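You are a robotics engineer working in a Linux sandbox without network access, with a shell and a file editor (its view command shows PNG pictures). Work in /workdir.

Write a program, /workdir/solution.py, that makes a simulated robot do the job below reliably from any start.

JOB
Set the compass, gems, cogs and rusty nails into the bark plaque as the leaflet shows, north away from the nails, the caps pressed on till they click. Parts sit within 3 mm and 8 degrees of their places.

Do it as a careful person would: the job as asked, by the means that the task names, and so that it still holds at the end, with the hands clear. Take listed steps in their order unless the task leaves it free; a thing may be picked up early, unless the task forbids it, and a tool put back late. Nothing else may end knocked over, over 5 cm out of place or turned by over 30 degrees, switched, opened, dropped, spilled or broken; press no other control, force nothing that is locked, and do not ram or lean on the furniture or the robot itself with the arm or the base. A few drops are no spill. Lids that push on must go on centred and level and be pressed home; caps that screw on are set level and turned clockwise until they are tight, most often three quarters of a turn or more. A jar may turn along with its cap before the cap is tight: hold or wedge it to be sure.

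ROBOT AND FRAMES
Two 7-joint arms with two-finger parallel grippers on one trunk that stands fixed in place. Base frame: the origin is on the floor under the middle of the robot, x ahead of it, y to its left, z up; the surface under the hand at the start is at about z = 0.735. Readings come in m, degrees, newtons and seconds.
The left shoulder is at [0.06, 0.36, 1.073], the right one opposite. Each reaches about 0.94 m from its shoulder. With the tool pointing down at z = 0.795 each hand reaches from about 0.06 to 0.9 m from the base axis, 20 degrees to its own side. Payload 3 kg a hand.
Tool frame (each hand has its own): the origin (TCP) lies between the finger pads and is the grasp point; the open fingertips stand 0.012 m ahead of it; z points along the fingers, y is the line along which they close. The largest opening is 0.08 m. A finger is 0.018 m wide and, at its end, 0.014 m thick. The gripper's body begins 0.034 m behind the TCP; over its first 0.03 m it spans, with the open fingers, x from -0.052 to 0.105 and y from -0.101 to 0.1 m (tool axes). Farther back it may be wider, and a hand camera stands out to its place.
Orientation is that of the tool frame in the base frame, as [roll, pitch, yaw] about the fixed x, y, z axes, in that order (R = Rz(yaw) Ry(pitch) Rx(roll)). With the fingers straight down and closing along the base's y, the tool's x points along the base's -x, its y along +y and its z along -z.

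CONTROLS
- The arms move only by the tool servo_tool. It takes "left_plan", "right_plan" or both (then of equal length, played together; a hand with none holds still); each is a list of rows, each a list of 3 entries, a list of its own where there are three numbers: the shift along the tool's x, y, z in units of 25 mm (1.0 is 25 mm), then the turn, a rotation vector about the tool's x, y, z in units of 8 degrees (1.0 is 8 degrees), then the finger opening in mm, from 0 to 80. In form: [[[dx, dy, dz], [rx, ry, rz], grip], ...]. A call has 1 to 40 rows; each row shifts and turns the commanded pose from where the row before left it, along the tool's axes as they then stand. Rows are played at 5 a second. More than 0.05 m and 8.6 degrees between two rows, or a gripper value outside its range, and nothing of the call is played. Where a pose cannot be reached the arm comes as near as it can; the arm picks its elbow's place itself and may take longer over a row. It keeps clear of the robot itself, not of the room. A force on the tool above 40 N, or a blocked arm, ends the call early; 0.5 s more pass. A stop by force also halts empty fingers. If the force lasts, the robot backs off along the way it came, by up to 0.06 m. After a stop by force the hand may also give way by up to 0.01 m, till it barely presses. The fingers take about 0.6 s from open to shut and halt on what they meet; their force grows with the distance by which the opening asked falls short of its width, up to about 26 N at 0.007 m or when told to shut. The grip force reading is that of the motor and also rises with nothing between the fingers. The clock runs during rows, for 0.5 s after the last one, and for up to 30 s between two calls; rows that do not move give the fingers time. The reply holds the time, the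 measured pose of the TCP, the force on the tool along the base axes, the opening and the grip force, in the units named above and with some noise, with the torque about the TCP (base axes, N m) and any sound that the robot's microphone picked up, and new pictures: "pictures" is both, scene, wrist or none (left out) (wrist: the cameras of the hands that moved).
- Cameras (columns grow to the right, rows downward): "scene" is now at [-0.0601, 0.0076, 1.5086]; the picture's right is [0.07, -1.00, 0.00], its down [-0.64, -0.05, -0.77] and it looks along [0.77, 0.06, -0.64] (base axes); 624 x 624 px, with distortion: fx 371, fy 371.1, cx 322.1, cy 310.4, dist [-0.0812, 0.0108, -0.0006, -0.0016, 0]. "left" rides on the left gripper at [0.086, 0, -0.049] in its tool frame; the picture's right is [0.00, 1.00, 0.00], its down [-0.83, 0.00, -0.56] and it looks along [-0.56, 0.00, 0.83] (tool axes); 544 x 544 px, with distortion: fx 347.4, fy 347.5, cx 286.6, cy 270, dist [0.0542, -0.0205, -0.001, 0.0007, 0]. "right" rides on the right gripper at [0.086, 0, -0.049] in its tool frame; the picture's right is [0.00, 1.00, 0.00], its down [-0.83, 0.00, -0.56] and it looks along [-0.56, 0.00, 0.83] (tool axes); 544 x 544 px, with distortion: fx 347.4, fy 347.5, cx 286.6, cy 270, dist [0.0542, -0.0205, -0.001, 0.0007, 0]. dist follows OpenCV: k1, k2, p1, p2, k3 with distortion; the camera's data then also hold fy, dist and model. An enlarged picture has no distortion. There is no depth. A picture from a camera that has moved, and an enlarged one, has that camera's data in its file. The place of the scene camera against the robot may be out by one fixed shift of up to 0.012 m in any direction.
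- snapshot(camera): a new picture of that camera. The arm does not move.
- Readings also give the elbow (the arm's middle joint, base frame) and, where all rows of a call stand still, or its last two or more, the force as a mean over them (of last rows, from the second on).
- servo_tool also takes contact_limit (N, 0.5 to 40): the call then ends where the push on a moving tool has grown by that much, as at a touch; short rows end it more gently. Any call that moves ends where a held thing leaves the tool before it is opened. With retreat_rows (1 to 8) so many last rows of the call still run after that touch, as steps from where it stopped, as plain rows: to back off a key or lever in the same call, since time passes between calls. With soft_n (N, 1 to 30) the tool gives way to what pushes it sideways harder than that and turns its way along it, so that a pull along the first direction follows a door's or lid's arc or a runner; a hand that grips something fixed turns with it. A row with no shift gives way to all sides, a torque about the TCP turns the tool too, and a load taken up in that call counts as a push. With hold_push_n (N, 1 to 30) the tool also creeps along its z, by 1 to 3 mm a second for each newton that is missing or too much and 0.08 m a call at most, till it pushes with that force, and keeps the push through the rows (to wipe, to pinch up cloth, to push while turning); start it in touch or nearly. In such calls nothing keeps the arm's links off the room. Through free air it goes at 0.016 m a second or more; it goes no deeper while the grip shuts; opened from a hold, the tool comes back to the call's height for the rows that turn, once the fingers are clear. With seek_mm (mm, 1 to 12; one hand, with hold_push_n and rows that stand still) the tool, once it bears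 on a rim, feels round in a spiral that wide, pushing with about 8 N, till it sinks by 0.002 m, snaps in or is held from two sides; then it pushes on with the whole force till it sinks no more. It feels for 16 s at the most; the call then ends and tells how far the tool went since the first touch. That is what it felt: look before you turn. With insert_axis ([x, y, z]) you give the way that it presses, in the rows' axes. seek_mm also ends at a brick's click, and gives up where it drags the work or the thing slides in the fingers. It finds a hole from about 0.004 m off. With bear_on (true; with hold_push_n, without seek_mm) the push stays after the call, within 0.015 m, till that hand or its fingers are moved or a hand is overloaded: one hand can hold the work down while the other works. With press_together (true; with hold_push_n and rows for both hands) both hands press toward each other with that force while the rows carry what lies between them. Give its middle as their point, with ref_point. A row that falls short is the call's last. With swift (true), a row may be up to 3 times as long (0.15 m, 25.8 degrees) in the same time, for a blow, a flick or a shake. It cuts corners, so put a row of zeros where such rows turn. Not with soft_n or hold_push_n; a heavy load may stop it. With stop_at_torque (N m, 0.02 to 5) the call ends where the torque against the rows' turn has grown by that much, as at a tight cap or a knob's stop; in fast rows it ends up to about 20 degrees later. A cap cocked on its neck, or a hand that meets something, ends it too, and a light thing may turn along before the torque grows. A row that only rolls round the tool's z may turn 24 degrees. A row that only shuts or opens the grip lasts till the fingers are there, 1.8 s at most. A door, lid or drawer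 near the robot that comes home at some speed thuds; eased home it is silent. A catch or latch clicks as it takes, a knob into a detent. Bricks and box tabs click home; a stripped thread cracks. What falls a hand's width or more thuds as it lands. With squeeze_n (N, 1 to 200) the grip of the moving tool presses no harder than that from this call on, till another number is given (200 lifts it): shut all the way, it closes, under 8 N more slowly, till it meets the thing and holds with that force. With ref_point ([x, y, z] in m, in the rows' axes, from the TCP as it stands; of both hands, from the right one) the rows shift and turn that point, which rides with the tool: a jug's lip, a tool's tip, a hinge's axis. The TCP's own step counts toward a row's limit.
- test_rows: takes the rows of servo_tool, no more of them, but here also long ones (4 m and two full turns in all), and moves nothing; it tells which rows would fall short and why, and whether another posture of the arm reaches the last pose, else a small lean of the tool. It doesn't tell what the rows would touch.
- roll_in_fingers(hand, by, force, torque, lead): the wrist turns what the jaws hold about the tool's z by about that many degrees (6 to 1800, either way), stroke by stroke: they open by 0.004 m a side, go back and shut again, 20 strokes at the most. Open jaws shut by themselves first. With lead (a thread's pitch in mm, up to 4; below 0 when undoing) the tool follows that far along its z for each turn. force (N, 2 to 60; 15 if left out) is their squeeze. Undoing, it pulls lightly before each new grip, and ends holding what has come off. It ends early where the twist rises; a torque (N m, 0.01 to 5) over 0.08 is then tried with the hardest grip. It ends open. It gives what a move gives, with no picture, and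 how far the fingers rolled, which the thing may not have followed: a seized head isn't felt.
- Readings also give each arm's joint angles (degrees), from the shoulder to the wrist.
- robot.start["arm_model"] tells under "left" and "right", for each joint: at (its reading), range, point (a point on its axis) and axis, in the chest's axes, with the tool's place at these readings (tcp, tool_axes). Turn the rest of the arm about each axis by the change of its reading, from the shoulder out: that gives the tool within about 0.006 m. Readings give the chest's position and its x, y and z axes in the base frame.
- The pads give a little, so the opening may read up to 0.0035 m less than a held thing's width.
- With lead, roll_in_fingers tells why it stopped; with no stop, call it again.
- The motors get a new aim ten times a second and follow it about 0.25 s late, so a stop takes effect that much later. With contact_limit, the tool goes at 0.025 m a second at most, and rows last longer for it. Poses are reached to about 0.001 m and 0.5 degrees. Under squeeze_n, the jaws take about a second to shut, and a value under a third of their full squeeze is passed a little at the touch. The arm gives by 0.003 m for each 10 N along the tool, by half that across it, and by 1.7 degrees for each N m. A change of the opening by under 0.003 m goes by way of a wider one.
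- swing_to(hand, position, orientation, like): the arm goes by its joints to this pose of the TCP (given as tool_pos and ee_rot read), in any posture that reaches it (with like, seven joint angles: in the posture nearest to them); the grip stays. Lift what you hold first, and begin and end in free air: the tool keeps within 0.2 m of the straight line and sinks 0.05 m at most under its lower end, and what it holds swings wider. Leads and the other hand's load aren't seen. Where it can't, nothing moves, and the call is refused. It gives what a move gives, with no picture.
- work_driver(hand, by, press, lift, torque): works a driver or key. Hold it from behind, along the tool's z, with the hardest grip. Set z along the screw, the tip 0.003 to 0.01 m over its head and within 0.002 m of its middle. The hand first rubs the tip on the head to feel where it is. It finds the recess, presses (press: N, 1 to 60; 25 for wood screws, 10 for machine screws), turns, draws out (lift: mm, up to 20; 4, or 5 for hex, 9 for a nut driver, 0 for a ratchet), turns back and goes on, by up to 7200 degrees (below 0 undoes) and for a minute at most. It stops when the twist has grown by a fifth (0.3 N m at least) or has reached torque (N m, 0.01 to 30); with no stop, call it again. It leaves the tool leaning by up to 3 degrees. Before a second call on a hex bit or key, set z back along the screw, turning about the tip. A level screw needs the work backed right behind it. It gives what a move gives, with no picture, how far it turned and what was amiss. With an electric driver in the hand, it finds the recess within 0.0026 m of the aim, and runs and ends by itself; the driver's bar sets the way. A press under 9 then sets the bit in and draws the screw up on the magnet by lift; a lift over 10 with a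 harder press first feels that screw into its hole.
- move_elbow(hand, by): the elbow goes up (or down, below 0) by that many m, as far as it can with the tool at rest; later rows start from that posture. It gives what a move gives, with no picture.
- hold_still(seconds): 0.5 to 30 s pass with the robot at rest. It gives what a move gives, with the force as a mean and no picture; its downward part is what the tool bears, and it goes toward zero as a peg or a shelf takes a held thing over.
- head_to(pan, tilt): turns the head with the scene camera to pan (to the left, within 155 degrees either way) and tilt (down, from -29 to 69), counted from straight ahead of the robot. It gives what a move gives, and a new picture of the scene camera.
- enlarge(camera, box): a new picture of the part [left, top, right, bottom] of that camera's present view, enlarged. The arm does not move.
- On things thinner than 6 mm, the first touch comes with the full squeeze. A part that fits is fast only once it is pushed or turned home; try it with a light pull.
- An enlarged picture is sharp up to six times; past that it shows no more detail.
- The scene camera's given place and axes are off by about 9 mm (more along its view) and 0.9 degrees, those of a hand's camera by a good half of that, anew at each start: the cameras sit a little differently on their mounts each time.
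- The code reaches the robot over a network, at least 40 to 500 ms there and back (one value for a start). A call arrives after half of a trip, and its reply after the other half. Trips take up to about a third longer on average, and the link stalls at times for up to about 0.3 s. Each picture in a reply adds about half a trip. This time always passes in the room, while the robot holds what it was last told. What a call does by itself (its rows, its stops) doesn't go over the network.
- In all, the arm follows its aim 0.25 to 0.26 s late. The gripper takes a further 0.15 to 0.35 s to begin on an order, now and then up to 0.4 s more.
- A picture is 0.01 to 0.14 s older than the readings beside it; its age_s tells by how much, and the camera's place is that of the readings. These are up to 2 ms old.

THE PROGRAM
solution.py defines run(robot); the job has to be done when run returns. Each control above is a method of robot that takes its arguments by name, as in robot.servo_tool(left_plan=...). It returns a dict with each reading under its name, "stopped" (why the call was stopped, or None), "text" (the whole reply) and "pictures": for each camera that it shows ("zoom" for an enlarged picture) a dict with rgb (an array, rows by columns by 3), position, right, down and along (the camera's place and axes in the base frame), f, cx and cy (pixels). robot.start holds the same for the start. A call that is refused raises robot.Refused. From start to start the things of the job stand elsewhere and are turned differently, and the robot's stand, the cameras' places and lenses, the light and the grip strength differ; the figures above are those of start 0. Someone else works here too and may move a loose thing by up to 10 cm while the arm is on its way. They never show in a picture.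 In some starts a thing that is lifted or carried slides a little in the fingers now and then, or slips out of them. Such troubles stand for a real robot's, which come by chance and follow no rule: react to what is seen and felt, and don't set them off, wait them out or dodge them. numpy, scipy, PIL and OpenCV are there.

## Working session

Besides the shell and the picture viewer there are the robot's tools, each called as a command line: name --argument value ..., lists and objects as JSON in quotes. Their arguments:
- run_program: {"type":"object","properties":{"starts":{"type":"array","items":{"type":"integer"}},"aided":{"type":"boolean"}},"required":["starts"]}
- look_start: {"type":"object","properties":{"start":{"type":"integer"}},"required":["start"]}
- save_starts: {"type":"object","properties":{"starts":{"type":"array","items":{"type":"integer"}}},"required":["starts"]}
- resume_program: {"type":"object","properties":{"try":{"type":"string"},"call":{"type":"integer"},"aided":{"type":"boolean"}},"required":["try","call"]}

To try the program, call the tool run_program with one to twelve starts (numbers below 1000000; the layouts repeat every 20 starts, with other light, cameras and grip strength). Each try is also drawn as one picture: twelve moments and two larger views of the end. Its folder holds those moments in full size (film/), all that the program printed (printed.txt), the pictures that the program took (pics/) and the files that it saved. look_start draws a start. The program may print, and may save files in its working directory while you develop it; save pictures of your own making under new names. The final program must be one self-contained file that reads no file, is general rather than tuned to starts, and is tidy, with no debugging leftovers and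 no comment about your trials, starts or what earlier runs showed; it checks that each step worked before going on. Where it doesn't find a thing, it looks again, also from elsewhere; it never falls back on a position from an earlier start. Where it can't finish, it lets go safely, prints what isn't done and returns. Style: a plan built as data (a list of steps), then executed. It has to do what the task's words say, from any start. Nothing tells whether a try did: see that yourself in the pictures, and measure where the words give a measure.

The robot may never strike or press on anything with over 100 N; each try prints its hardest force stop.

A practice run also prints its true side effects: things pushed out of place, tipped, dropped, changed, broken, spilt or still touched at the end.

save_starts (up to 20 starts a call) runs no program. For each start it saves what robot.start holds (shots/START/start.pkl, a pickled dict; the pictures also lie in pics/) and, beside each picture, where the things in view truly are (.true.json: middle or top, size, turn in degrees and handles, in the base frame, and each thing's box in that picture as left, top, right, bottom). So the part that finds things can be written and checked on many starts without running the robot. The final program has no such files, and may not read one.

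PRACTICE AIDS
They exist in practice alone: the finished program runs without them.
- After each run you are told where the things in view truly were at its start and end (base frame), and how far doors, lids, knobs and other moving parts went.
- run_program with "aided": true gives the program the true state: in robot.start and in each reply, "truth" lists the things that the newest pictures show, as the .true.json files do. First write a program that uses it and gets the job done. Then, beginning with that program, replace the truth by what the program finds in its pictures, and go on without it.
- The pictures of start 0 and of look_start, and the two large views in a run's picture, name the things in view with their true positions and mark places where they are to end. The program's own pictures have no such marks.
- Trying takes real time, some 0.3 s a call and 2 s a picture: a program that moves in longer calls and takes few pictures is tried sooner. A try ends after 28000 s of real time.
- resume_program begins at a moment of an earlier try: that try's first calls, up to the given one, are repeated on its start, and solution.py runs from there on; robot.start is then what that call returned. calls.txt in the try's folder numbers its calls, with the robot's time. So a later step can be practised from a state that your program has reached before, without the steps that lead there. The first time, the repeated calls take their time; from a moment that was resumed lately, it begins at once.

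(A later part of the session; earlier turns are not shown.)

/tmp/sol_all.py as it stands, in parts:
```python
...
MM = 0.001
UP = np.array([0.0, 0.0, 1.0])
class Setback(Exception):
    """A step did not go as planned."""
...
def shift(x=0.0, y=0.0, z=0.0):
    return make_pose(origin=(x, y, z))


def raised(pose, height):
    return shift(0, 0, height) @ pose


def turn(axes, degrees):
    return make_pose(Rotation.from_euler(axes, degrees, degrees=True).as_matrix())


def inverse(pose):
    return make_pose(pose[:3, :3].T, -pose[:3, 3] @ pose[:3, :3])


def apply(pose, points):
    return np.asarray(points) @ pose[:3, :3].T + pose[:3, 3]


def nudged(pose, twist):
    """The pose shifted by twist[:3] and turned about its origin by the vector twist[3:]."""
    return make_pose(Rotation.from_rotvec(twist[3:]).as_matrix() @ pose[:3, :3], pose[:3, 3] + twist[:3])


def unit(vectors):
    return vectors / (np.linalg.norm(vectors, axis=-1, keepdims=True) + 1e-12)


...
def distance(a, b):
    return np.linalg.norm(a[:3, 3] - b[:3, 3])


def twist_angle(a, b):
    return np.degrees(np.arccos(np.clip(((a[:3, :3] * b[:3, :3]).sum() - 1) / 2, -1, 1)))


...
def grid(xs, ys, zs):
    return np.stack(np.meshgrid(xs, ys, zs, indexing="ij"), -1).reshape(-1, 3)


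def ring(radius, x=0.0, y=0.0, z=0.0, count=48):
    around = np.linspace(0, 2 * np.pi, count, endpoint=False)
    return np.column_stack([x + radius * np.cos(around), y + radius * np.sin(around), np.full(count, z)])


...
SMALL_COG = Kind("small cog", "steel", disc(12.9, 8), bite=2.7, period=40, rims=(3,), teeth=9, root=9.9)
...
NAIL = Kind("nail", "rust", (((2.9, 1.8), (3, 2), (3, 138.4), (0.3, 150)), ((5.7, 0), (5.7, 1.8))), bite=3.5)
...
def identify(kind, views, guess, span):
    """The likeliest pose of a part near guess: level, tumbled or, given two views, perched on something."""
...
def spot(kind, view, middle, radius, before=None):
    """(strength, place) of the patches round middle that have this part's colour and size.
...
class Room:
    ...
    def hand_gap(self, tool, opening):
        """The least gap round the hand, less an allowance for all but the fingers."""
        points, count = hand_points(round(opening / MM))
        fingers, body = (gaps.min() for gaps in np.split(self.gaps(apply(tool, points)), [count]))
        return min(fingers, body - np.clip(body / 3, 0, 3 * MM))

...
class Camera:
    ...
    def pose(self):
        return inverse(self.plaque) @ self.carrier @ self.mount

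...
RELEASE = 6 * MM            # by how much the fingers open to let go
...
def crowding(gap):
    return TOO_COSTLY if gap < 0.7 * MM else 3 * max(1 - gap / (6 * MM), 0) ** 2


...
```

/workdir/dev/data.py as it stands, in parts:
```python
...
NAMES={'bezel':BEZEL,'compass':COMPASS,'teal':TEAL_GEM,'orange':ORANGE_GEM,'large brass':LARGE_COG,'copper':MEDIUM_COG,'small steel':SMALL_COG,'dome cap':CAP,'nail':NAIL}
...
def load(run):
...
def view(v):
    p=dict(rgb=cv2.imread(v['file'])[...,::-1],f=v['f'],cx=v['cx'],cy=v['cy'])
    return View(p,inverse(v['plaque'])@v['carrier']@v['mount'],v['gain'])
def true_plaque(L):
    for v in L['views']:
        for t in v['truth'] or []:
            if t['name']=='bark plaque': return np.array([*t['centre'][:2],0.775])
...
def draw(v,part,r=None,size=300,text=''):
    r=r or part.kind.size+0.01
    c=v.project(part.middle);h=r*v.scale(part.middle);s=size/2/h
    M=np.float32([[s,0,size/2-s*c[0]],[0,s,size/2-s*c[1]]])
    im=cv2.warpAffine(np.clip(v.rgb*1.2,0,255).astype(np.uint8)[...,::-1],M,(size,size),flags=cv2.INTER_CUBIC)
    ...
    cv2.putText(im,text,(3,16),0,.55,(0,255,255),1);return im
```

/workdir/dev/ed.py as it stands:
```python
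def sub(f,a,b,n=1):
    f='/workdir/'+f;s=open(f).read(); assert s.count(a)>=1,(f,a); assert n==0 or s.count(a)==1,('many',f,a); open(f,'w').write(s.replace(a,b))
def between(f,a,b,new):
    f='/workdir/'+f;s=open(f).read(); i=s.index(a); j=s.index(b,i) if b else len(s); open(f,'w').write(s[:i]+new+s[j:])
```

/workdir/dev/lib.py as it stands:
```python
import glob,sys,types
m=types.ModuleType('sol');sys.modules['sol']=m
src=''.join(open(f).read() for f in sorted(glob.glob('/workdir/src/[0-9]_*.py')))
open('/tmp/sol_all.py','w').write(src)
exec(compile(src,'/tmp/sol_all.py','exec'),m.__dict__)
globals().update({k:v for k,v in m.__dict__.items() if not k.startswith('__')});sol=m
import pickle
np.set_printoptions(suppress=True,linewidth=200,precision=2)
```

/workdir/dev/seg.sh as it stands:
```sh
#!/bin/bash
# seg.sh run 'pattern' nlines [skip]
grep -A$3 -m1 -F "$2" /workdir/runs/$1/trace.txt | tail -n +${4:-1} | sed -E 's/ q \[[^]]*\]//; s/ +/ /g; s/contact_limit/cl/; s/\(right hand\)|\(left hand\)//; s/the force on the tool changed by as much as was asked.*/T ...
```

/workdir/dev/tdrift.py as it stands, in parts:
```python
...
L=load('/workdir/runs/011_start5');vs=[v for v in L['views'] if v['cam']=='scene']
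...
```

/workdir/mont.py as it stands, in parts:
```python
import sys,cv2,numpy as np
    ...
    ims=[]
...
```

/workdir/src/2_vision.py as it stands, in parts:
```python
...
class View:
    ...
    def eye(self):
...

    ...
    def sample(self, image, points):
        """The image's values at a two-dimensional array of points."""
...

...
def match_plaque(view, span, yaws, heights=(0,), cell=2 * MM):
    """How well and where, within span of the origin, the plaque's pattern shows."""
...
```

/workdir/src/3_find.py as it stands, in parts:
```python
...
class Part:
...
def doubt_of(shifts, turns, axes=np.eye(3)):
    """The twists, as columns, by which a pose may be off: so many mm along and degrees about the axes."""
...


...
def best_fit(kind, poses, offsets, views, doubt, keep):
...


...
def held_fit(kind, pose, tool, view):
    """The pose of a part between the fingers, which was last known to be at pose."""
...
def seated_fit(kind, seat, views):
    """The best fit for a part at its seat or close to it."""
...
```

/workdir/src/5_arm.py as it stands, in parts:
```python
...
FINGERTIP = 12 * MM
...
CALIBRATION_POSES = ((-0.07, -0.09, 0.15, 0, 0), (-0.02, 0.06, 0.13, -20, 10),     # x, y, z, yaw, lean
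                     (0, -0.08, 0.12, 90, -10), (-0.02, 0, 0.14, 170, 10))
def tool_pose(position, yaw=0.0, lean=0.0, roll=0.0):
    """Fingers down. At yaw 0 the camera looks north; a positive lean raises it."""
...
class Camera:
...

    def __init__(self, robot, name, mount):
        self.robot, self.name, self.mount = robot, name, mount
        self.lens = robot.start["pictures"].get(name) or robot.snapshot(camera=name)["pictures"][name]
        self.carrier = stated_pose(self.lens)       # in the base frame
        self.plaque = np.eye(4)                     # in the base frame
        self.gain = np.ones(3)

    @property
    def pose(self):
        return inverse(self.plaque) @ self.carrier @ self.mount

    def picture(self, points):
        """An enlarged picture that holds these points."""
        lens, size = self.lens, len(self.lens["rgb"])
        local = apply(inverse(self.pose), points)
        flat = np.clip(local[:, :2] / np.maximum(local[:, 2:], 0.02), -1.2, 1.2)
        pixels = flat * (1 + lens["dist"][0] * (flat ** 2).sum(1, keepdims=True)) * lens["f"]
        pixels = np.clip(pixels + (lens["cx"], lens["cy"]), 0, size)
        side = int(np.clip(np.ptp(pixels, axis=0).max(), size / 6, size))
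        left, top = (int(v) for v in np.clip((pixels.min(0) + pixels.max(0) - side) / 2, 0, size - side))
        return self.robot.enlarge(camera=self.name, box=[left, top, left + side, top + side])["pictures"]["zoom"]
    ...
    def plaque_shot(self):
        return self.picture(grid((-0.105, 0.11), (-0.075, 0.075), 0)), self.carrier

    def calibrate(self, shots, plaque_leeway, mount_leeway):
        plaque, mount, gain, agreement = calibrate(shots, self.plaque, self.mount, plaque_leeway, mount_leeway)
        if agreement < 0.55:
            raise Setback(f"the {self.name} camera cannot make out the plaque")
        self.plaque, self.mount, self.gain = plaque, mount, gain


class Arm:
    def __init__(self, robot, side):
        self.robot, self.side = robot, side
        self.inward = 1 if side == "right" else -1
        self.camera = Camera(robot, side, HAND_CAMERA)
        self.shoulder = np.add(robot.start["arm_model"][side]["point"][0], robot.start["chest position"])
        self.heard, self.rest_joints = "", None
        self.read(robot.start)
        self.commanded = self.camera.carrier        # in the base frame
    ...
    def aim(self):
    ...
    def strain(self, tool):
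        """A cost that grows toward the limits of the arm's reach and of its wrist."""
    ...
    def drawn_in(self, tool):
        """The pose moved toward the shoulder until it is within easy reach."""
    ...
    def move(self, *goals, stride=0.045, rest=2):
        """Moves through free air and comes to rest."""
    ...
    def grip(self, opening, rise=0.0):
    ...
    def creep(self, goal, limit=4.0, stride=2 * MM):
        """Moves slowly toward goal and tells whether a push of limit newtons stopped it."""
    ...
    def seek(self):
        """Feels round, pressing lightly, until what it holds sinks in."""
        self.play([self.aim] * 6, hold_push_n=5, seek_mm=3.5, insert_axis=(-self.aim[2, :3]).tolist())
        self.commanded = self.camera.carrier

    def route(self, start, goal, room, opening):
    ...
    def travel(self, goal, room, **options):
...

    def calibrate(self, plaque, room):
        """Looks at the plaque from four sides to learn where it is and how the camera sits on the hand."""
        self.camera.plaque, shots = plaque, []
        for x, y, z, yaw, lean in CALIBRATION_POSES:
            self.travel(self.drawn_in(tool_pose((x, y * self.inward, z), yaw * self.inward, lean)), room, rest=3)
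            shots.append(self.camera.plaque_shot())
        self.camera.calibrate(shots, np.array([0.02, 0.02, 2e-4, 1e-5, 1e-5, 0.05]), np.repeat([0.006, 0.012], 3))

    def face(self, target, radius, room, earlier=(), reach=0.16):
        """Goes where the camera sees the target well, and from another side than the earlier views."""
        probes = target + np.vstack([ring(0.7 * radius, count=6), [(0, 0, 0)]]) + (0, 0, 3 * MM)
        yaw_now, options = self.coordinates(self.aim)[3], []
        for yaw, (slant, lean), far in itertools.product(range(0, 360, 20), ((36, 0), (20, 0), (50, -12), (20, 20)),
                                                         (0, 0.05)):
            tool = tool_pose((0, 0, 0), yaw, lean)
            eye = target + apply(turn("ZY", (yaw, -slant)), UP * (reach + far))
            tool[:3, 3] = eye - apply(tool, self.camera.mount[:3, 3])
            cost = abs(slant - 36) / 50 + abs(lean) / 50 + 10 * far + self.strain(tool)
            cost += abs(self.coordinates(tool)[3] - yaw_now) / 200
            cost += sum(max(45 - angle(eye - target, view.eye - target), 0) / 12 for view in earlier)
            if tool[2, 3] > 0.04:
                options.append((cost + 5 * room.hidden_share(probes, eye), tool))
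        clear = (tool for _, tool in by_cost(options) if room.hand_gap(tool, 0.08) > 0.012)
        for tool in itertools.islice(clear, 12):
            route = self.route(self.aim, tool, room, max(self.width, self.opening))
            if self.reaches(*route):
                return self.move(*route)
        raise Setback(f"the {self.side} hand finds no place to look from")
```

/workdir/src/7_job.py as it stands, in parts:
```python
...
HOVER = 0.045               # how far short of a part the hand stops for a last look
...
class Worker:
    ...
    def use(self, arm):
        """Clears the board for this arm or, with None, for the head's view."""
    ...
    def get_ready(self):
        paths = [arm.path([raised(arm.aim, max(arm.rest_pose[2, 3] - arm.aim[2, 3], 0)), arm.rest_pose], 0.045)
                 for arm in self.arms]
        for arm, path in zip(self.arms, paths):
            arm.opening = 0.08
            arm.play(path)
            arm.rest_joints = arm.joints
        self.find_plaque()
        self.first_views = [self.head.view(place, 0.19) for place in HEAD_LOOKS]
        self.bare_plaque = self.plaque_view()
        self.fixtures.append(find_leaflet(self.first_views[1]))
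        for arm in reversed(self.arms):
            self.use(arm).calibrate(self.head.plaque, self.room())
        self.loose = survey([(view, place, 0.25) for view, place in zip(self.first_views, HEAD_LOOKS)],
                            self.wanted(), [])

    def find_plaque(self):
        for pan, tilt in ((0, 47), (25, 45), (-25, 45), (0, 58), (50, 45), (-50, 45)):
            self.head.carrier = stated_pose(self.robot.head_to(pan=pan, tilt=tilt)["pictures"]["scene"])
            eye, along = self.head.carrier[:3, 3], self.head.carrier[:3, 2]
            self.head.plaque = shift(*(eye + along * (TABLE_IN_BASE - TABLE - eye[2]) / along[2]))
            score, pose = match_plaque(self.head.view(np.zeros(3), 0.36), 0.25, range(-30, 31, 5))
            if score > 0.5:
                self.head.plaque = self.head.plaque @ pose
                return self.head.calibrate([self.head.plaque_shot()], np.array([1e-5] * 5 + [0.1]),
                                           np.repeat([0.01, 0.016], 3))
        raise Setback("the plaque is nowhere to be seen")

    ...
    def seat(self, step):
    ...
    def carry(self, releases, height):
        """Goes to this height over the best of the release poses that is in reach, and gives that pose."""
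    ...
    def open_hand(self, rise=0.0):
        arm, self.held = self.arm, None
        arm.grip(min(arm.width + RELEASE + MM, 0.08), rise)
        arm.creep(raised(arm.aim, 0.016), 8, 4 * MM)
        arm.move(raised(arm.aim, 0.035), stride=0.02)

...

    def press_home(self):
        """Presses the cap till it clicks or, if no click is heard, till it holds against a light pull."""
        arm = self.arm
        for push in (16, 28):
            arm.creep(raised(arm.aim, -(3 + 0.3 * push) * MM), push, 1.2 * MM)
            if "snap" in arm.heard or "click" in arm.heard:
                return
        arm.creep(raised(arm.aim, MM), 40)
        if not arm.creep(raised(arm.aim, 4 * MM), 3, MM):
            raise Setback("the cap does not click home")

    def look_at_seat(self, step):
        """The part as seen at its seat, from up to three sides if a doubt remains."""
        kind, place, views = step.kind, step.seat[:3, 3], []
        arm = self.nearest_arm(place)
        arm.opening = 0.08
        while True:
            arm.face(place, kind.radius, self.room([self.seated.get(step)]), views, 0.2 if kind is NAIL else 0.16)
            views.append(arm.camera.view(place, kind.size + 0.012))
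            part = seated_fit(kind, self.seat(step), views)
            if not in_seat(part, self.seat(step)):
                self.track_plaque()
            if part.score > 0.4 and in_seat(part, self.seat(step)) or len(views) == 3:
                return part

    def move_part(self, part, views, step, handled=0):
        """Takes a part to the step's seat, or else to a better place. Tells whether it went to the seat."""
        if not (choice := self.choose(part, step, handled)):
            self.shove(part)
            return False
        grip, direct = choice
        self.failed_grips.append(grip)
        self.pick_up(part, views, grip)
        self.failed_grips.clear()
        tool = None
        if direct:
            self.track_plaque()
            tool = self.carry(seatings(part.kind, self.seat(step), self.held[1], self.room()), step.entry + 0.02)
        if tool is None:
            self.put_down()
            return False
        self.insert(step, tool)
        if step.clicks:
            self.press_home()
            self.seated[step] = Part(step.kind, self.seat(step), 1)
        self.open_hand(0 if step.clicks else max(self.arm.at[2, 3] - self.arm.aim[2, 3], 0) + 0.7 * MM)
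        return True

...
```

```bash
cd /workdir/dev && python3 - <<'E'
from ed import *
f='src/3_find.py'
between(f,'def held_fit(','def seated_fit(','''def held_fit(kind, pose, tool, view):
    """The pose of a part between the fingers, which was last known to be at pose."""
    axes, steps, ray = tool[:3, :3], np.arange(-9, 9.1, 1.5) * MM, unit(pose[:3, 3] - view.eye)
    firm, loose = doubt_of((0.3, 0.3, 0.3), (0.5, 0.7, 0.5), axes), doubt_of((2, 0.3, 2), (1, 8, 1), axes)
    turns, tips, offsets = [np.eye(4)], range(-24, 25, 8), grid(steps, 0, steps) @ axes.T
    if kind is NAIL:        # only its end under the camera shows how far it has slid lengthwise
        end = apply(inverse(tool), pose[:3, 3])[0] + kind.height / 2
        slides = np.arange(-15, 15, 0.5) * MM if 0.03 < end < 0.085 else [0]
        loose, tips, offsets = firm, [0], np.outer(slides, pose[:3, 2])
    else:
        firm[:3, 0] = ray * 2 * MM
    if kind.teeth:
        turns = [turn("z", spin) for spin in np.linspace(-180, 180, 7) / kind.teeth]
        for doubt in (firm, loose):
            doubt[3:, 5] += pose[:3, 2] * np.radians(8) * np.sign(pose[:3, 2] @ axes[:, 2])
    unmoved = best_fit(kind, [pose @ turned for turned in turns], np.zeros((1, 3)), [view], firm, 2)
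    poses = [nudged(pose, np.append((0, 0, 0), axes[:, 1] * np.radians(tip))) @ turned
             for tip in tips for turned in turns]
    moved = best_fit(kind, poses, offsets, [view], loose, 6)
    for fit in (moved, unmoved) * (kind is not NAIL):       # depth is vague in one view, and parts slide downward
        aside = (fit.middle - pose[:3, 3])[:2] @ ray[:2] / (ray[:2] @ ray[:2])
        fit.pose = shift(*ray * -np.clip(aside, -3 * MM, 3 * MM)) @ fit.pose
    differs = distance(moved.pose, unmoved.pose) > MM or twist_angle(moved.pose, unmoved.pose) > 3 + 9 * kind.domed
    return moved if differs and moved.score > unmoved.score + (0.04 if kind is NAIL else 0.1) else unmoved


''')
E
cat > theld.py <<'E'
from data import *
import re
from multiprocessing import Pool
K={k.name:k for k in NAMES.values()}
def f(r):
    cv2.setNumThreads(1);L=load(r);tp=true_plaque(L);out=[]
    V={v['i']:v for v in L['views']}
    for l in open(r+'/trace.txt'):
        m=re.match(r'< held_fit (.*?) \[(.*?)\] T(\d+) yaw(-?\d+) s([\d.]+) \| err \[(.*?)\] T(\d+).*moved \[(.*?)\] .* z(\d+)\]',l)
        if not m or m[1]=='nail' or int(m[7])>5: continue
        a=lambda s:np.array([float(x) for x in s.split()])*MM
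        k=K[m[1]];v=V[int(m[9])];tool=inverse(v['plaque'])@v['carrier']
        prior=shift(*(a(m[2])-tool[:3,:3]@a(m[8])))@turn('z',int(m[4]));true=a(m[2])-a(m[6])
        if np.linalg.norm(a(m[6]))>.008: continue
        p=held_fit(k,prior,tool,view(v))
        q=held_fit(k,shift(0,0,.003)@prior,tool,view(v))
        out.append((r[-11:],m[1],int(m[9]),np.linalg.norm(a(m[6]))*1e3,np.linalg.norm(p.middle-true)*1e3,p.tilt,p.score,np.linalg.norm(q.middle-true)*1e3,q.tilt))
    return out
with Pool(2) as p: R=sum(p.map(f,sorted(glob.glob('/workdir/runs/012_*')+glob.glob('/workdir/runs/020_*'))),[])
for x in R:
    if x[3]>1.3 or x[4]>1.3 or x[5]>4 or x[7]>1.5 or x[8]>5: print(*x[:3],np.round(x[3:],1))
print(len(R),np.mean([x[3:] for x in R],0))
E
python3 theld.py
```

```text
/012_start0 compass 54 [1.5 1.4 0.2 0.7 1.4 0.4]
/012_start0 cap 87 [ 0.4  0.3  0.1  0.7  0.5 13.9]
/012_start1 teal gem 17 [1.4 1.5 0.1 0.7 1.5 2.5]
/012_start1 teal gem 24 [0.9 0.8 0.2 0.7 0.7 7.4]
/012_start1 cap 72 [ 0.5  0.3 14.1  0.8  0.3 14.2]
/012_start1 cap 74 [1.  1.  0.1 0.7 1.  5.7]
/012_start1 cap 80 [0.2 0.2 0.1 0.8 0.3 5.1]
/012_start1 cap 84 [ 1.1  1.   0.2  0.6  1.  10. ]
/012_start4 teal gem 17 [ 0.8  0.8  0.1  0.7  0.8 15. ]
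/012_start4 brass bezel 41 [1.8 1.5 0.1 0.8 1.5 0.2]
/012_start4 brass bezel 43 [1.6 1.5 0.2 0.8 1.5 0.1]
/012_start4 compass 47 [1.5 1.2 0.3 0.8 1.2 0.3]
/012_start4 cap 83 [ 0.7  0.6  0.2  0.6  0.8 22.7]
/012_start4 cap 85 [0.3 0.3 0.2 0.7 0.4 7.9]
/012_start6 orange gem 26 [0.5 0.6 0.2 0.8 0.6 6.5]
/012_start6 brass bezel 30 [1.4 1.2 0.4 0.8 1.1 0.4]
/012_start6 brass bezel 37 [1.6 1.2 0.3 0.8 1.2 0.5]
/012_start6 brass bezel 39 [1.9 1.9 0.1 0.8 1.9 0.1]
/012_start6 large cog 53 [1.5 1.5 0.2 0.9 1.5 0.2]
/012_start6 cap 74 [1.2 1.1 0.1 0.6 1.  5.8]
/012_start7 orange gem 28 [0.8 0.9 0.  0.7 1.  6.5]
/012_start7 small cog 78 [1.4 0.5 0.1 0.9 0.5 0.1]
/012_start7 cap 83 [0.4 0.5 0.2 0.6 0.5 6.8]
/012_start7 cap 85 [0.7 0.7 0.2 0.7 0.8 5. ]
/012_start7 cap 103 [0.9 0.9 0.1 0.7 0.9 6.2]
/012_start9 orange gem 34 [0.6 0.7 0.1 0.7 0.7 7.7]
/012_start9 orange gem 36 [1.  0.9 0.2 0.7 0.9 6.6]
/012_start9 brass bezel 40 [1.6 1.3 0.2 0.8 1.3 0.3]
/012_start9 small cog 91 [1.5 0.5 0.2 0.8 0.5 0.3]
/012_start9 cap 97 [0.7 0.7 0.2 0.7 0.7 9.7]
/012_start9 cap 99 [0.8 0.8 0.1 0.7 0.9 5.4]
/012_start9 cap 103 [0.5 0.4 0.1 0.7 0.4 9.5]
/012_start9 cap 105 [ 0.4  0.4  0.1  0.7  0.9 22.9]
/012_start9 cap 111 [ 0.4  0.4  0.1  0.7  0.5 10.6]
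020_start21 teal gem 19 [1.2 1.4 0.2 0.8 1.4 3.4]
020_start21 orange gem 26 [ 0.8  0.7  0.2  0.8  0.7 10.2]
020_start21 brass bezel 31 [1.4 1.2 0.1 0.8 1.2 0.1]
020_start21 small cog 92 [1.4 1.5 0.6 0.8 1.5 1.3]
020_start21 cap 101 [0.6 0.6 0.1 0.8 0.7 7.3]
020_start21 cap 105 [ 0.5  0.4  0.1  0.7  0.6 20.6]
020_start21 cap 107 [0.8 0.7 0.2 0.7 0.8 6.2]
020_start21 cap 113 [1.2 1.2 0.1 0.7 1.3 7.9]
020_start22 teal gem 17 [1.1 1.3 0.2 0.8 1.3 5.1]
020_start22 orange gem 32 [2.5 0.9 0.2 0.8 1.  0.6]
020_start22 brass bezel 39 [1.7 1.8 0.5 0.8 1.8 0.7]
020_start22 compass 44 [2.  1.6 0.4 0.8 1.7 0.6]
020_start22 small cog 71 [2.2 2.1 0.4 0.9 2.1 0.8]
020_start22 cap 78 [0.4 0.5 0.2 0.8 0.5 5.6]
020_start22 cap 82 [ 0.6  0.4 12.3  0.8  0.4 12.3]
020_start22 cap 84 [0.4 0.3 0.2 0.7 0.4 6.9]
020_start22 cap 88 [1.4 1.4 0.2 0.7 1.4 6.5]
020_start22 cap 90 [1.  1.  0.2 0.7 1.  6.1]
020_start32 teal gem 17 [1.4 1.4 0.  0.8 1.5 0.5]
020_start32 teal gem 19 [1.3 1.3 0.1 0.7 1.2 4.9]
020_start32 orange gem 26 [2.  1.1 0.1 0.8 1.1 2.4]
020_start32 brass bezel 33 [1.5 1.4 0.4 0.8 1.4 0.9]
020_start32 compass 38 [2.2 1.1 0.2 0.8 1.1 0.1]
020_start32 compass 40 [1.5 1.6 0.2 0.8 1.6 0.2]
020_start32 cap 66 [ 0.5  0.5  0.2  0.7  0.9 19.6]
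020_start32 cap 72 [ 2.1  0.4  0.2  0.6  0.4 15.8]
020_start35 teal gem 27 [ 1.   0.8 18.3  0.8  0.8 18. ]
020_start35 teal gem 29 [1.6 1.1 0.2 0.8 1.1 3.1]
020_start35 orange gem 35 [0.8 0.8 0.1 0.8 0.8 8.5]
020_start35 orange gem 37 [ 0.4  0.6  0.1  0.7  0.5 12. ]
020_start35 medium cog 69 [1.3 1.9 0.4 0.9 1.9 0.5]
020_start35 small cog 76 [0.8 0.8 0.2 0.7 3.  0.3]
020_start35 cap 85 [ 1.1  1.2  0.1  0.7  1.5 15.4]
020_start35 cap 95 [1.6 1.2 0.1 0.7 0.9 0.1]
020_start36 brass bezel 31 [1.3 1.  0.4 0.7 1.1 0.5]
020_start36 compass 38 [1.9 1.1 0.4 0.7 1.1 0.3]
020_start36 compass 40 [1.2 1.3 0.2 0.7 1.3 0.3]
020_start36 large cog 45 [1.7 1.6 0.5 0.9 1.6 0.5]
020_start36 medium cog 52 [1.3 1.3 0.3 0.9 1.3 0.3]
020_start36 cap 66 [ 1.1  1.2  0.2  0.7  1.1 12.3]
020_start36 cap 84 [ 0.9  1.   0.1  0.7  1.1 11.5]
020_start36 cap 88 [1.2 1.1 0.1 0.6 1.  5.7]
020_start36 cap 90 [ 0.4  0.4  0.2  0.6  0.4 11.4]
224 [0.89 0.83 0.41 0.78 0.85 2.88]
```

```bash
cd /workdir/dev && python3 - <<'E'
from ed import *
f='src/3_find.py'
sub(f,'''    firm, loose = doubt_of((0.3, 0.3, 0.3), (0.5, 0.7, 0.5), axes), doubt_of((2, 0.3, 2), (1, 8, 1), axes)
    turns, tips, offsets = [np.eye(4)], range(-24, 25, 8), grid(steps, 0, steps) @ axes.T
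''','''    turns, offsets = [np.eye(4)], grid(steps, 0, steps) @ axes.T
    tips = range(-24, 25, 8) if kind.rims else [0]          # only a flat face shows that it has tipped
    firm = doubt_of((0.3, 0.3, 0.3), (0.5, 0.7, 0.5), axes)
    loose = doubt_of((2, 0.3, 2), (1, 8 if kind.rims else 1, 1), axes)
''')
sub(f,'loose, tips, offsets = firm, [0], np.outer(slides, pose[:3, 2])','loose, offsets = firm, np.outer(slides, pose[:3, 2])')
sub(f,'> 3 + 9 * kind.domed','> 3')

f='src/5_arm.py'
between(f,'    def calibrate(self, shots,','class Arm','''    def calibrate(self, shots, plaque_leeway, mount_leeway):
        """Tells whether the shots agree on where the plaque is, and if so learns from them."""
        plaque, mount, gain, agreement = calibrate(shots, self.plaque, self.mount, plaque_leeway, mount_leeway)
        if agreement > 0.72:
            self.plaque, self.mount, self.gain = plaque, mount, gain
        return agreement > 0.72


''')
between(f,'    def calibrate(self, plaque, room):','    def face(','''    def calibrate(self, plaque, room):
        """Looks at the plaque from four sides to learn where it is and how the camera sits on the hand."""
        self.camera.plaque = plaque
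        for higher, swivel in ((0, 0), (0.02, -15), (0.01, 12)):
            shots = []
            for x, y, z, yaw, lean in CALIBRATION_POSES:
                tool = tool_pose((x, y * self.inward, z + higher), (yaw + swivel) * self.inward, lean)
                self.travel(self.drawn_in(tool), room, rest=3)
                shots.append(self.camera.plaque_shot())
            if self.camera.calibrate(shots, (0.02, 0.02, 2e-4, 1e-5, 1e-5, 0.05), np.repeat([0.006, 0.012], 3)):
                return self.camera.plaque
        raise Setback(f"the {self.side} camera cannot make out the plaque")

''')
sub(f,'''insert_axis=(-self.aim[2, :3]).tolist())
        self.commanded = self.camera.carrier
''','''insert_axis=(-self.aim[2, :3]).tolist())
        self.commanded = self.camera.carrier
''')
sub(f,'''    @property
    def at(self):''','''    @property
    def clicked(self):
        return "snap" in self.heard or "click" in self.heard

    @property
    def at(self):''')
sub(f,'grid((-0.105, 0.11), (-0.075, 0.075), 0)','grid((-0.11, 0.115), (-0.08, 0.08), 0)')
f='src/7_job.py'
sub(f,'''        for arm in reversed(self.arms):
            self.use(arm).calibrate(self.head.plaque, self.room())
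''','''        plaque = self.head.plaque
        for arm in reversed(self.arms):
            plaque = self.use(arm).calibrate(plaque, self.room())
''')
between(f,'            score, pose = match_plaque(','        raise Setback("the plaque is nowhere','''            score, pose = match_plaque(self.head.view(np.zeros(3), 0.36), 0.25, range(-30, 31, 5))
            self.head.plaque = self.head.plaque @ pose
            if score > 0.38 and self.head.calibrate([self.head.plaque_shot()], [1e-5] * 5 + [0.1],
                                                    np.repeat([0.01, 0.016], 3)):
                return
''')
between(f,'    def press_home(self):','    def look_at_seat(','''    def press_home(self, step):
        """Presses the cap in the fingers on till it clicks, or else lets go and presses it with the shut fingertips."""
        arm, room = self.arm, self.room()
        arm.creep(raised(arm.aim, -8 * MM), 16, 1.2 * MM)
        self.open_hand()
        if arm.clicked:
            return
        top, arm.opening = apply(self.seat(step), UP * step.kind.height / 2), 0
        tools = [(lean / 10, tool_pose(top, yaw, lean) @ shift(0, 0, -FINGERTIP))
                 for yaw in range(0, 360, 30) for lean in (0, 12)]
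        tool = self.carry([(cost + arm.strain(tool) + crowding(room.hand_gap(tool, 0)), tool) for cost, tool in tools],
                          0.02)
        if tool is None or not arm.creep(raised(tool, -3 * MM)) or not -MM < arm.at[2, 3] - tool[2, 3] < 4 * MM:
            raise Setback("the cap is not on its pin")
        arm.creep(raised(tool, -9 * MM), 24, 1.2 * MM)
        proud = arm.at[2, 3] - tool[2, 3]
        arm.move(raised(arm.at, HOVER), stride=0.01)
        if not arm.clicked and proud > 1.5 * MM:
            raise Setback("the cap does not click home")

''')
sub(f,'''            self.press_home()
            self.seated[step] = Part(step.kind, self.seat(step), 1)
        self.open_hand(0 if step.clicks else max(self.arm.at[2, 3] - self.arm.aim[2, 3], 0) + 0.7 * MM)
''','''            self.press_home(step)
            self.seated[step] = Part(step.kind, self.seat(step), 1)
        else:
            self.open_hand(0.7 * MM)
''')
sub(f,'''        arm, self.held = self.arm, None
        arm.grip(min(arm.width + RELEASE + MM, 0.08), rise)
''','''        """Eases off any push, lets go and lifts the hand clear."""
        arm, self.held = self.arm, None
        arm.grip(min(arm.width + RELEASE + MM, 0.08), rise + max(arm.at[2, 3] - arm.aim[2, 3], 0))
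''')
E
python3 theld.py | tail -22;  bash seg.sh 020_start32 "contact_limit': 28" 8; grep -n "contact_limit': 28" -B14 ../runs/020_start32/trace.txt | cut -c1-250
```

```text
020_start22 orange gem 32 [2.5 0.9 0.2 0.8 0.9 0.5]
020_start22 brass bezel 39 [1.7 1.8 0.5 0.8 1.8 0.7]
020_start22 compass 44 [2.  1.6 0.4 0.8 1.7 0.6]
020_start22 small cog 71 [2.2 2.1 0.4 0.9 2.1 0.8]
020_start22 cap 88 [1.4 1.4 0.2 0.7 1.3 0.5]
020_start32 teal gem 17 [1.4 1.4 0.  0.8 1.4 0.1]
020_start32 teal gem 19 [1.3 1.3 0.1 0.7 1.2 0.2]
020_start32 orange gem 26 [2.  1.1 0.1 0.8 1.2 0.3]
020_start32 brass bezel 33 [1.5 1.4 0.4 0.8 1.4 0.9]
020_start32 compass 38 [2.2 1.1 0.2 0.8 1.1 0.1]
020_start32 compass 40 [1.5 1.6 0.2 0.8 1.6 0.2]
020_start32 cap 72 [2.1 0.4 0.2 0.6 0.4 0.4]
020_start35 teal gem 29 [1.6 1.1 0.2 0.8 1.1 0.5]
020_start35 medium cog 69 [1.3 1.9 0.4 0.9 1.9 0.5]
020_start35 small cog 76 [0.8 0.8 0.2 0.7 3.  0.3]
020_start35 cap 95 [1.6 1.2 0.1 0.7 0.9 0.1]
020_start36 brass bezel 31 [1.3 1.  0.4 0.7 1.1 0.5]
020_start36 compass 38 [1.9 1.1 0.4 0.7 1.1 0.3]
020_start36 compass 40 [1.2 1.3 0.2 0.7 1.3 0.3]
020_start36 large cog 45 [1.7 1.6 0.5 0.9 1.6 0.5]
020_start36 medium cog 52 [1.3 1.3 0.3 0.9 1.3 0.3]
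224 [0.89 0.83 0.21 0.78 0.84 0.36]
 . 390.8 r se 11 {'cl': 28} [0.6181, 0.0131, 0.7973] [-179.9, -17.4, 17.5] w 0.0134 F [-8.8, -8.9, 35.2]
 . 391.7 r se 2 {'cl': 40} [0.6182, 0.0132, 0.7973] [-179.9, -17.4, 17.5] w 0.0134 F [-7.5, -8.7, 34.1]
 . 393.6 r se 6 {'cl': 3} [0.6184, 0.0133, 0.7978] [-179.9, -17.3, 17.5] w 0.0134 F [-0.7, -0.4, 3.9] stopped in row 6 : TOUCH
 . 395.3 r se 3 {} [0.6191, 0.0133, 0.7974] [-179.9, -17.3, 17.5] w 0.0207 F [0.0, -0.9, 1.7]
 . 397.1 r se 6 {'cl': 8} [0.6184, 0.0133, 0.8127] [-179.9, -17.3, 17.5] w 0.0207 F [-0.2, -0.1, -0.7]
 . 398.4 r se 4 {} [0.6183, 0.0143, 0.8476] [-179.8, -17.3, 17.5] w 0.0207 F [-0.4, -0.7, -0.1]
! attempt the right arm fell short of its goal
> let_go 
 . 399.2 r se 1 {} [0.6183, 0.0142, 0.8474] [-179.9, -17.3, 17.5] w 0.0207 F [0.5, 0.6, -0.1]
252-   . 366.7 r se 7 {'contact_limit': 10} [0.4471, -0.1379, 0.7689] [-179.8, 0.0, -144.1] w 0.0134 F [-0.5, 0.2, 0.6] q [17, 23, 10, 145, -18, 13, 7]
253-   . 368.1 r se 4 {} [0.447, -0.138, 0.7928] [-179.8, 0.0, -144.1] w 0.0134 F [0.2, -0.3, -0.1] q [14, 19, 13, 146, -15, 16, 5]
254-< held_fit cap [-173.4 -162.3    9.8] T17 yaw-1 s0.71 | err [ 1.6  0.7 -1.2] T1 yaw104.0 moved [-1.7  0.   1.1] 16.8deg [0.2s z72]
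255-< plaque_drift [-0.6 -0.7] 0.06 [0.0s z73]
256-   . 374.4 r se 27 {} [0.6194, 0.0131, 0.8251] [-179.7, -17.1, 17.6] w 0.0134 F [-0.4, -0.6, -0.9] q [4, 42, 30, 107, -54, 27, -126]
257-> insert [ -2.4 -12.5  22.5 198.   16.9  -0.1]
258-< held_fit cap [ -1.6 -11.6  42.1] T0 yaw162 s0.67 | err [-0.6 -0.6 -1.9] T17 yaw-94.0 moved [-0.  -0.  -0.1] 0.0deg [0.1s z74]
259-   . 376.3 r se 5 {'contact_limit': 4} [0.6197, 0.0127, 0.813] [-179.7, -17.1, 17.5] w 0.0134 F [-0.1, 0.3, -0.2] q [4, 44, 29, 106, -55, 26, -125]
260-   . 377.7 r se 4 {'contact_limit': 4} [0.6199, 0.0127, 0.8076] [-179.7, -17.1, 17.6] w 0.0134 F [-0.1, -0.3, -0.1] q [5, 44, 29, 106, -56, 26, -125]
261-   . 378.9 r se 7 {'contact_limit': 4} [0.619, 0.013, 0.8053] [-179.7, -17.1, 17.6] w 0.0134 F [-0.2, -0.4, 1.3] q [5, 44, 28, 106, -56, 26, -125] stopped in row 4 (right hand): the force on the tool changed by as much as was asked; the commanded
262-   . 384.7 r se 6 {'hold_push_n': 5, 'seek_mm': 3.5, 'insert_axis': [-0.29124398989956163, 0.0024393845809038196, 0.95664569603916]} [0.6173, 0.0128, 0.7981] [-179.7, -17.0, 17.5] w 0.0134 F [0.6, -0.5, 1.8] q [6, 45, 28, 106, -56, 25, -124] the 
263-   . 385.9 r se 3 {'contact_limit': 4.0} [0.6173, 0.0127, 0.7982] [-179.7, -17.0, 17.5] w 0.0134 F [0.7, -0.2, 2.0] q [6, 45, 28, 106, -56, 25, -124] stopped in row 3 (right hand): the force on the tool changed by as much as was asked; the comman
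264-< insert [ -4.5 -12.3  23.2 197.6  17.   -0.3] [0.2s z74]
265-   . 388.0 r se 8 {'contact_limit': 16} [0.6179, 0.0129, 0.7974] [-179.9, -17.2, 17.5] w 0.0134 F [-0.8, -4.5, 14.1] q [6, 45, 28, 106, -57, 25, -124]
266:   . 390.8 r se 11 {'contact_limit': 28} [0.6181, 0.0131, 0.7973] [-179.9, -17.4, 17.5] w 0.0134 F [-8.8, -8.9, 35.2] q [6, 45, 27, 106, -57, 25, -124]
```

```bash
cd /workdir/dev && python3 anom.py '020_start[23][1256]' | cut -c1-190
```

```text
== 020_start21 END t 769.4 cpu 136.465254313 zooms 140
  compass into the bezel #0 t=165.2 call=113
     < held_fit compass [ 71.2 -333. 30.4] T2 yaw169 s0.70 | err [ 0.2 -1. 0.4] T0 yaw175.0 moved [-0.4 -0. -0.3] 4.9deg [0.2s z38]
  compass into the bezel #1 t=196.7 call=136
  large cog onto its pin #0 t=231.5 call=164
     < choose left [ 76.1 200. 1.7 -89.8 -0.1 0. ] style (-90.0, 0.0, 0.0) open 14 direct=False [1.0s z50]
  large cog onto its pin #1 t=274.8 call=193
      SEEK the left tool went since the first touch: [-0.0001, -0.0001, -0.015] stopped in row 6 (left hand): it sank and bears again, or is held from two sides; the commanded pose is now th
  medium cog onto its pin #0 t=313.4 call=223
      id medium cog [-175.8 -225. -35.9] T0 yaw160 s0.33 | err [ 0.2 -0. 0.1] T0 yaw160.0 [2.5s z61]
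  small cog onto its pin #0 t=360.9 call=252
      id small cog [ 194.9 -250.5 -28.2] T55 yaw-140 s0.36 | err [194.9 111.5 -10.2] T0 yaw66.0 [1.3s z67]
      id small cog [ 194.9 -250.5 -28.2] T55 yaw-140 s0.36 | err [194.9 111.5 -10.2] T0 yaw66.0 [1.4s z68]
      id small cog [ 212.5 -249. -26.5] T75 yaw-14 s0.34 | err [212.5 113. -8.5] T0 yaw66.0 [1.7s z68]
      id small cog [ 193.5 -239.5 -27.9] T56 yaw-164 s0.25 | err [193.5 122.5 -9.9] T0 yaw66.0 [5.8s z68]
      id small cog [ 194.4 -251.7 -26.8] T57 yaw-122 s0.33 | err [194.4 110.3 -8.8] T0 yaw66.0 [1.3s z72]
      id small cog [179.7 155.9 -8.7] T86 yaw163 s0.51 | err [179.7 517.9 9.3] T0 yaw66.0 [2.7s z79]
      id small cog [179.7 155.9 -8.7] T86 yaw163 s0.51 | err [179.7 517.9 9.3] T0 yaw66.0 [2.5s z80]
      id small cog [168.4 149.9 -8.5] T78 yaw61 s0.30 | err [168.4 511.9 9.5] T0 yaw66.0 [2.4s z80]
      id small cog [175.9 156.5 -7.8] T85 yaw70 s0.31 | err [175.9 518.5 10.2] T0 yaw66.0 [9.1s z80]
  cap onto the pin of the large cog #0 t=506.6 call=332
      SEEK the left tool went since the first touch: [0.0027, 0.0002, -0.0066] stopped in row 6 (left hand): it sank and bears again, or is held from two sides; the commanded pose is now the
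  nail into the north groove #0 t=648.2 call=441
     < choose left [-219.1 -0.4 -25.8 -90.1 1.1 0. ] style (-90.0, 1.2, 0.0) open 14 direct=False [4.9s z122]
  nail into the north groove #1 t=682.3 call=464
      id nail [-218. 1.2 -37.1] T0 yaw-91 s0.90 | err [ 0. -1.8 -2.1] T1 yaw-91.0 [0.3s z125]
  nail into the south groove #0 t=726.3 call=493
      id nail [ 27.2 197.8 -4.1] T1 yaw-90 s0.73 | err [-1.8 -2.2 2.9] T0 yaw-90.0 [0.4s z132]
== 020_start22 END t 734.0 cpu 86.529897649 zooms 120
  teal gem into its pocket #0 t=45.6 call=27
      SEEK the right tool went since the first touch: [-0.0011, -0.003, 0.0001] stopped in row 6 (right hand): it sank and bears again, or is held from two sides; the commanded pose is now t
  orange gem into its pocket #0 t=98.4 call=57
     ! attempt the orange gem is no longer where it was
  orange gem into its pocket #1 t=119.2 call=74
     < held_fit orange gem [ 27.5 -44.9 31.6] T1 yaw-0 s0.80 | err [-0.5 -1.9 1.6] T0 yaw21.0 moved [ 2.3 0. -1.7] 1.3deg [0.1s z32]
  compass into the bezel #0 t=212.0 call=131
     < held_fit compass [-178.4 -165.5 8. ] T1 yaw-131 s0.72 | err [ 1.6 -0.5 -1. ] T0 yaw-130.0 moved [-0.3 -0.3 2.5] 8.7deg [0.1s z44]
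      SEEK the right tool went since the first touch: [-0.0021, -0.0006, -0.0068] stopped in row 6 (right hand): it sank and bears again, or is held from two sides; the commanded pose is now
     < seated_fit compass [ 71.6 -16.2 8.8] T1 yaw-82 s0.58 | err [ 0.6 -2.2 -0.2] T0 yaw-90.0 off [ 0.3 -3.2 0. ] ok=False [0.1s z47]
  large cog onto its pin #0 t=264.6 call=166
      id large cog [ 135.1 -241.7 -18.1] T1 yaw-31 s0.44 | err [ 0.1 0.3 -0.1] T0 yaw-32.0 [7.0s z51]
      SEEK the right tool went since the first touch: [-0.0001, 0.0015, -0.0001] stopped in row 6 (right hand): it sank and bears again, or is held from two sides; the commanded pose is now 
  medium cog onto its pin #0 t=333.9 call=199
      SEEK the right tool went since the first touch: [-0.0007, -0.0004, -0.0152] stopped in row 6 (right hand): it sank and bears again, or is held from two sides; the commanded pose is now
     < seated_fit medium cog [ -1.5 -10.5 4.1] T0 yaw-90 s0.19 | err [ 0.5 -0.5 0.1] T0 yaw-90.0 off [0.1 0.4 0.1] ok=True [0.1s z64]
  small cog onto its pin #0 t=381.1 call=232
      SEEK the right tool went since the first touch: [-0.0012, -0.0022, 0.0001] stopped in row 6 (right hand): it sank and bears again, or is held from two sides; the commanded pose is now 
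  cap onto the pin of the large cog #0 t=428.0 call=262
      SEEK the left tool went since the first touch: [-0.001, -0.0042, -0.0067] stopped in row 6 (left hand): it sank and bears again, or is held from two sides; the commanded pose is now th
  nail into the north groove #0 t=591.2 call=371
     ! attempt the nail slipped out of the fingers
  nail into the north groove #1 t=628.1 call=393
== 020_start32 END t 407.1 cpu 35.611390732 zooms 75
  orange gem into its pocket #0 t=83.8 call=55
      SEEK the right tool went since the first touch: [-0.0006, -0.0031, -0.0044] stopped in row 6 (right hand): it sank and bears again, or is held from two sides; the commanded pose is now
  compass into the bezel #0 t=156.4 call=113
     < held_fit compass [ 58.6 -290.5 29.6] T0 yaw46 s0.81 | err [ 1.6 -1.5 -0.4] T0 yaw47.0 moved [-1.9 0. 0.9] 1.3deg [0.2s z38]
      SEEK the right tool went since the first touch: [-0.0008, -0.0005, -0.0061] stopped in row 6 (right hand): it sank and bears again, or is held from two sides; the commanded pose is now
  small cog onto its pin #0 t=270.5 call=199
     < held_fit small cog [-175.8 -108.5 8.6] T1 yaw-5 s0.85 | err [ 0.2 -0.5 0.6] T0 yaw-85.0 moved [0.1 0.1 0.2] 4.4deg [0.1s z59]
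      SEEK the right tool went since the first touch: [-0.0019, -0.0018, 0.0] stopped in row 6 (right hand): it sank and bears again, or is held from two sides; the commanded pose is now the
  cap onto the pin of the medium cog #0 t=349.8 call=255
     < held_fit cap [-173.4 -162.3 9.8] T17 yaw-1 s0.71 | err [ 1.6 0.7 -1.2] T1 yaw104.0 moved [-1.7 0. 1.1] 16.8deg [0.2s z72]
      SEEK the right tool went since the first touch: [-0.0018, -0.0002, -0.007] stopped in row 6 (right hand): it sank and bears again, or is held from two sides; the commanded pose is now 
     ! attempt the right arm fell short of its goal
== 020_start35 END t 730.3 cpu 79.248975364 zooms 125
  teal gem into its pocket #0 t=42.7 call=27
     < choose left [175.7 5.5 -21.7 0. -15. 0. ] style (-15.0, 0.0, 3.0) open 31 direct=False [6.5s z16]
  teal gem into its pocket #1 t=109.3 call=55
     < choose left [-72.1 120.2 -4.9 -1.1 44.3 0. ] style (-45.0, 0.0, 0.0) open 30 direct=False [8.0s z21]
  teal gem into its pocket #2 t=157.0 call=81
     < held_fit teal gem [55.8 37.6 32.5] T3 yaw-0 s0.84 | err [-0.2 0.6 1.5] T0 yaw78.0 moved [ 1.6 -0.3 -1.2] 3.2deg [0.1s z29]
      SEEK the left tool went since the first touch: [0.0014, 0.0005, -0.0045] stopped in row 6 (left hand): it sank and bears again, or is held from two sides; the commanded pose is now the
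     < seated_fit teal gem [60.3 35. 4. ] T0 yaw-90 s0.70 | err [ 0.3 -1. 0. ] T0 yaw78.0 off [ 2.3 -2. 0.1] ok=False [0.1s z30]
  bezel into its pocket #0 t=230.6 call=140
      id brass bezel [-150.6 129.4 -20.5] T39 yaw5 s0.95 | err [ 1.4 -1.6 -1.5] T38 yaw123.0 [1.1s z40]
     ! attempt the brass bezel is no longer where it was
  bezel into its pocket #1 t=261.5 call=158
      id brass bezel [-150.6 129.9 -20.6] T38 yaw5 s0.86 | err [ 1.4 -1.1 -1.6] T38 yaw123.0 [1.2s z45]
  large cog onto its pin #0 t=344.9 call=214
      SEEK the right tool went since the first touch: [-0.0007, -0.0002, -0.0155] stopped in row 6 (right hand): it sank and bears again, or is held from two sides; the commanded pose is now
  medium cog onto its pin #0 t=399.4 call=246
      SEEK the left tool went since the first touch: [0.0002, -0.0011, -0.0164] stopped in row 6 (left hand): it sank and bears again, or is held from two sides; the commanded pose is now th
  cap onto the pin of the small cog #1 t=570.9 call=379
      SEEK the left tool went since the first touch: [-0.0019, -0.0013, 0.0002] stopped in row 6 (left hand): it sank and bears again, or is held from two sides; the commanded pose is now th
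== 020_start36 END t 751.0 cpu 100.28065337 zooms 119
  orange gem into its pocket #0 t=99.5 call=55
      SEEK the right tool went since the first touch: [-0.0003, -0.0014, 0.0] stopped in row 6 (right hand): it sank and bears again, or is held from two sides; the commanded pose is now the
  bezel into its pocket #0 t=142.6 call=85
      . 159.2 r se 3 {} [0.6055, -0.1473, 0.7712] [180.0, 0.0, -108.1] w 0.0519 F [0.8, -0.5, -1.5] stopped in row 1 (right hand): the force on the tool passed its limit at 40 N (the reading
  compass into the bezel #0 t=179.0 call=113
     < held_fit compass [ -16.1 -206. 29.9] T0 yaw-157 s0.75 | err [ 1.9 -0. -0.1] T0 yaw-157.0 moved [-1.4 -0.3 0.5] 1.3deg [0.1s z38]
  small cog onto its pin #0 t=297.2 call=197
      SEEK the right tool went since the first touch: [-0.0004, -0.0004, -0.0154] stopped in row 6 (right hand): it sank and bears again, or is held from two sides; the commanded pose is now
  cap onto the pin of the medium cog #0 t=375.7 call=253
      id cap [-151.5 180.2 -30.7] T63 yaw-4 s0.78 | err [0.5 0.2 2.3] T90 yaw-90.0 [0.6s z69]
     < choose left [-157.3 179.9 -25.1 0. 0. 0. ] style (0.0, 0.0, 6.0) open 23 direct=False [16.0s z71]
  cap onto the pin of the medium cog #1 t=437.2 call=281
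      id cap [-105.9 121.8 -15.5] T0 yaw0 s0.58 | err [ 3.1 -0.2 -0.5] T90 yaw-98.0 [0.2s z74]
     < choose left [-112.4 122.4 -6.4 -186.8 45.6 0. ] style (-45.0, 1.2, 3.0) open 23 direct=False [20.6s z76]
  cap onto the pin of the medium cog #2 t=497.6 call=308
  nail into the south groove #1 t=701.0 call=441
      id nail [-110.5 156.9 -18.9] T0 yaw89 s0.83 | err [ 0.5 -3.1 -1.9] T6 yaw89.0 [0.3s z110]
```

```bash
cd /workdir/dev && cat > t21.py <<'E'
from data import *
r='/workdir/runs/020_start21';L=load(r);tp=true_plaque(L)
vs=[v for v in L['views'] if v['cam']=='scene' and ('head_looks' in v['by'] or 'get_ready' in v['by']) and v['middle'][1]<-0.2]
c=np.array([0,-.362,-.018]);ims=[]
for v in vs[:3]:
    w=view(v)
    ps=sorted(spot(SMALL_COG,w,v['middle'],.25),key=lambda p:-p[0])
    print(v['i'],v['middle'],[(round(float(s),2),np.round(p[:2]*1000)) for s,p in ps[:12]])
    p=identify(SMALL_COG,[w],c,.007);print(p.middle,p.score)
    print(w.sample(w.tones,(c+ring(.006,count=4,z=.004))[None]))
    ims.append(draw(w,p,.05,400))
cv2.imwrite('/workdir/z.png',np.hstack(ims))
E
python3 t21.py
```

```text
2 [-0.04 -0.28 -0.02] [(0.61, array([   3., -373.])), (0.48, array([-179., -200.])), (0.45, array([ 184., -257.])), (0.42, array([ 160., -256.])), (0.38, array([-176., -122.])), (0.37, array([ 157., -290.])), (0.37, array([-180., -244.])), (0.31, array([  66., -331.])), (0.31, array([  81., -320.])), (0.3, array([-150., -373.])), (0.27, array([ 189., -154.])), (0.19, array([ 145., -376.]))]
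[ 0.   -0.36 -0.02] 0.6563347505504986
[[[ 4.54 -0.01 -0.13]
  [ 4.53 -0.01 -0.13]
  [ 4.53 -0.01 -0.13]
  [ 4.52 -0.01 -0.13]]]
69 [-0.04 -0.28 -0.02] [(0.61, array([  -2., -374.])), (0.43, array([ 189., -253.])), (0.3, array([-150., -373.])), (0.28, array([ 189., -154.])), (0.19, array([ 145., -376.])), (0.18, array([-131., -395.])), (0.17, array([ 189., -406.])), (0.16, array([ 171., -397.]))]
[ 0.   -0.36 -0.02] 0.6548953778811223
[[[ 4.54 -0.01 -0.13]
  [ 4.53 -0.01 -0.13]
  [ 4.53 -0.01 -0.13]
  [ 4.53 -0.   -0.13]]]
73 [-0.04 -0.28 -0.02] [(0.62, array([  -2., -374.])), (0.43, array([ 189., -251.])), (0.31, array([ 189., -154.])), (0.3, array([-150., -373.])), (0.18, array([ 145., -376.])), (0.18, array([-131., -395.])), (0.16, array([ 189., -406.]))]
[ 0.   -0.36 -0.02] 0.6542610880024732
[[[ 4.54 -0.01 -0.13]
  [ 4.53 -0.01 -0.13]
  [ 4.53 -0.01 -0.13]
  [ 4.52 -0.01 -0.13]]]
```

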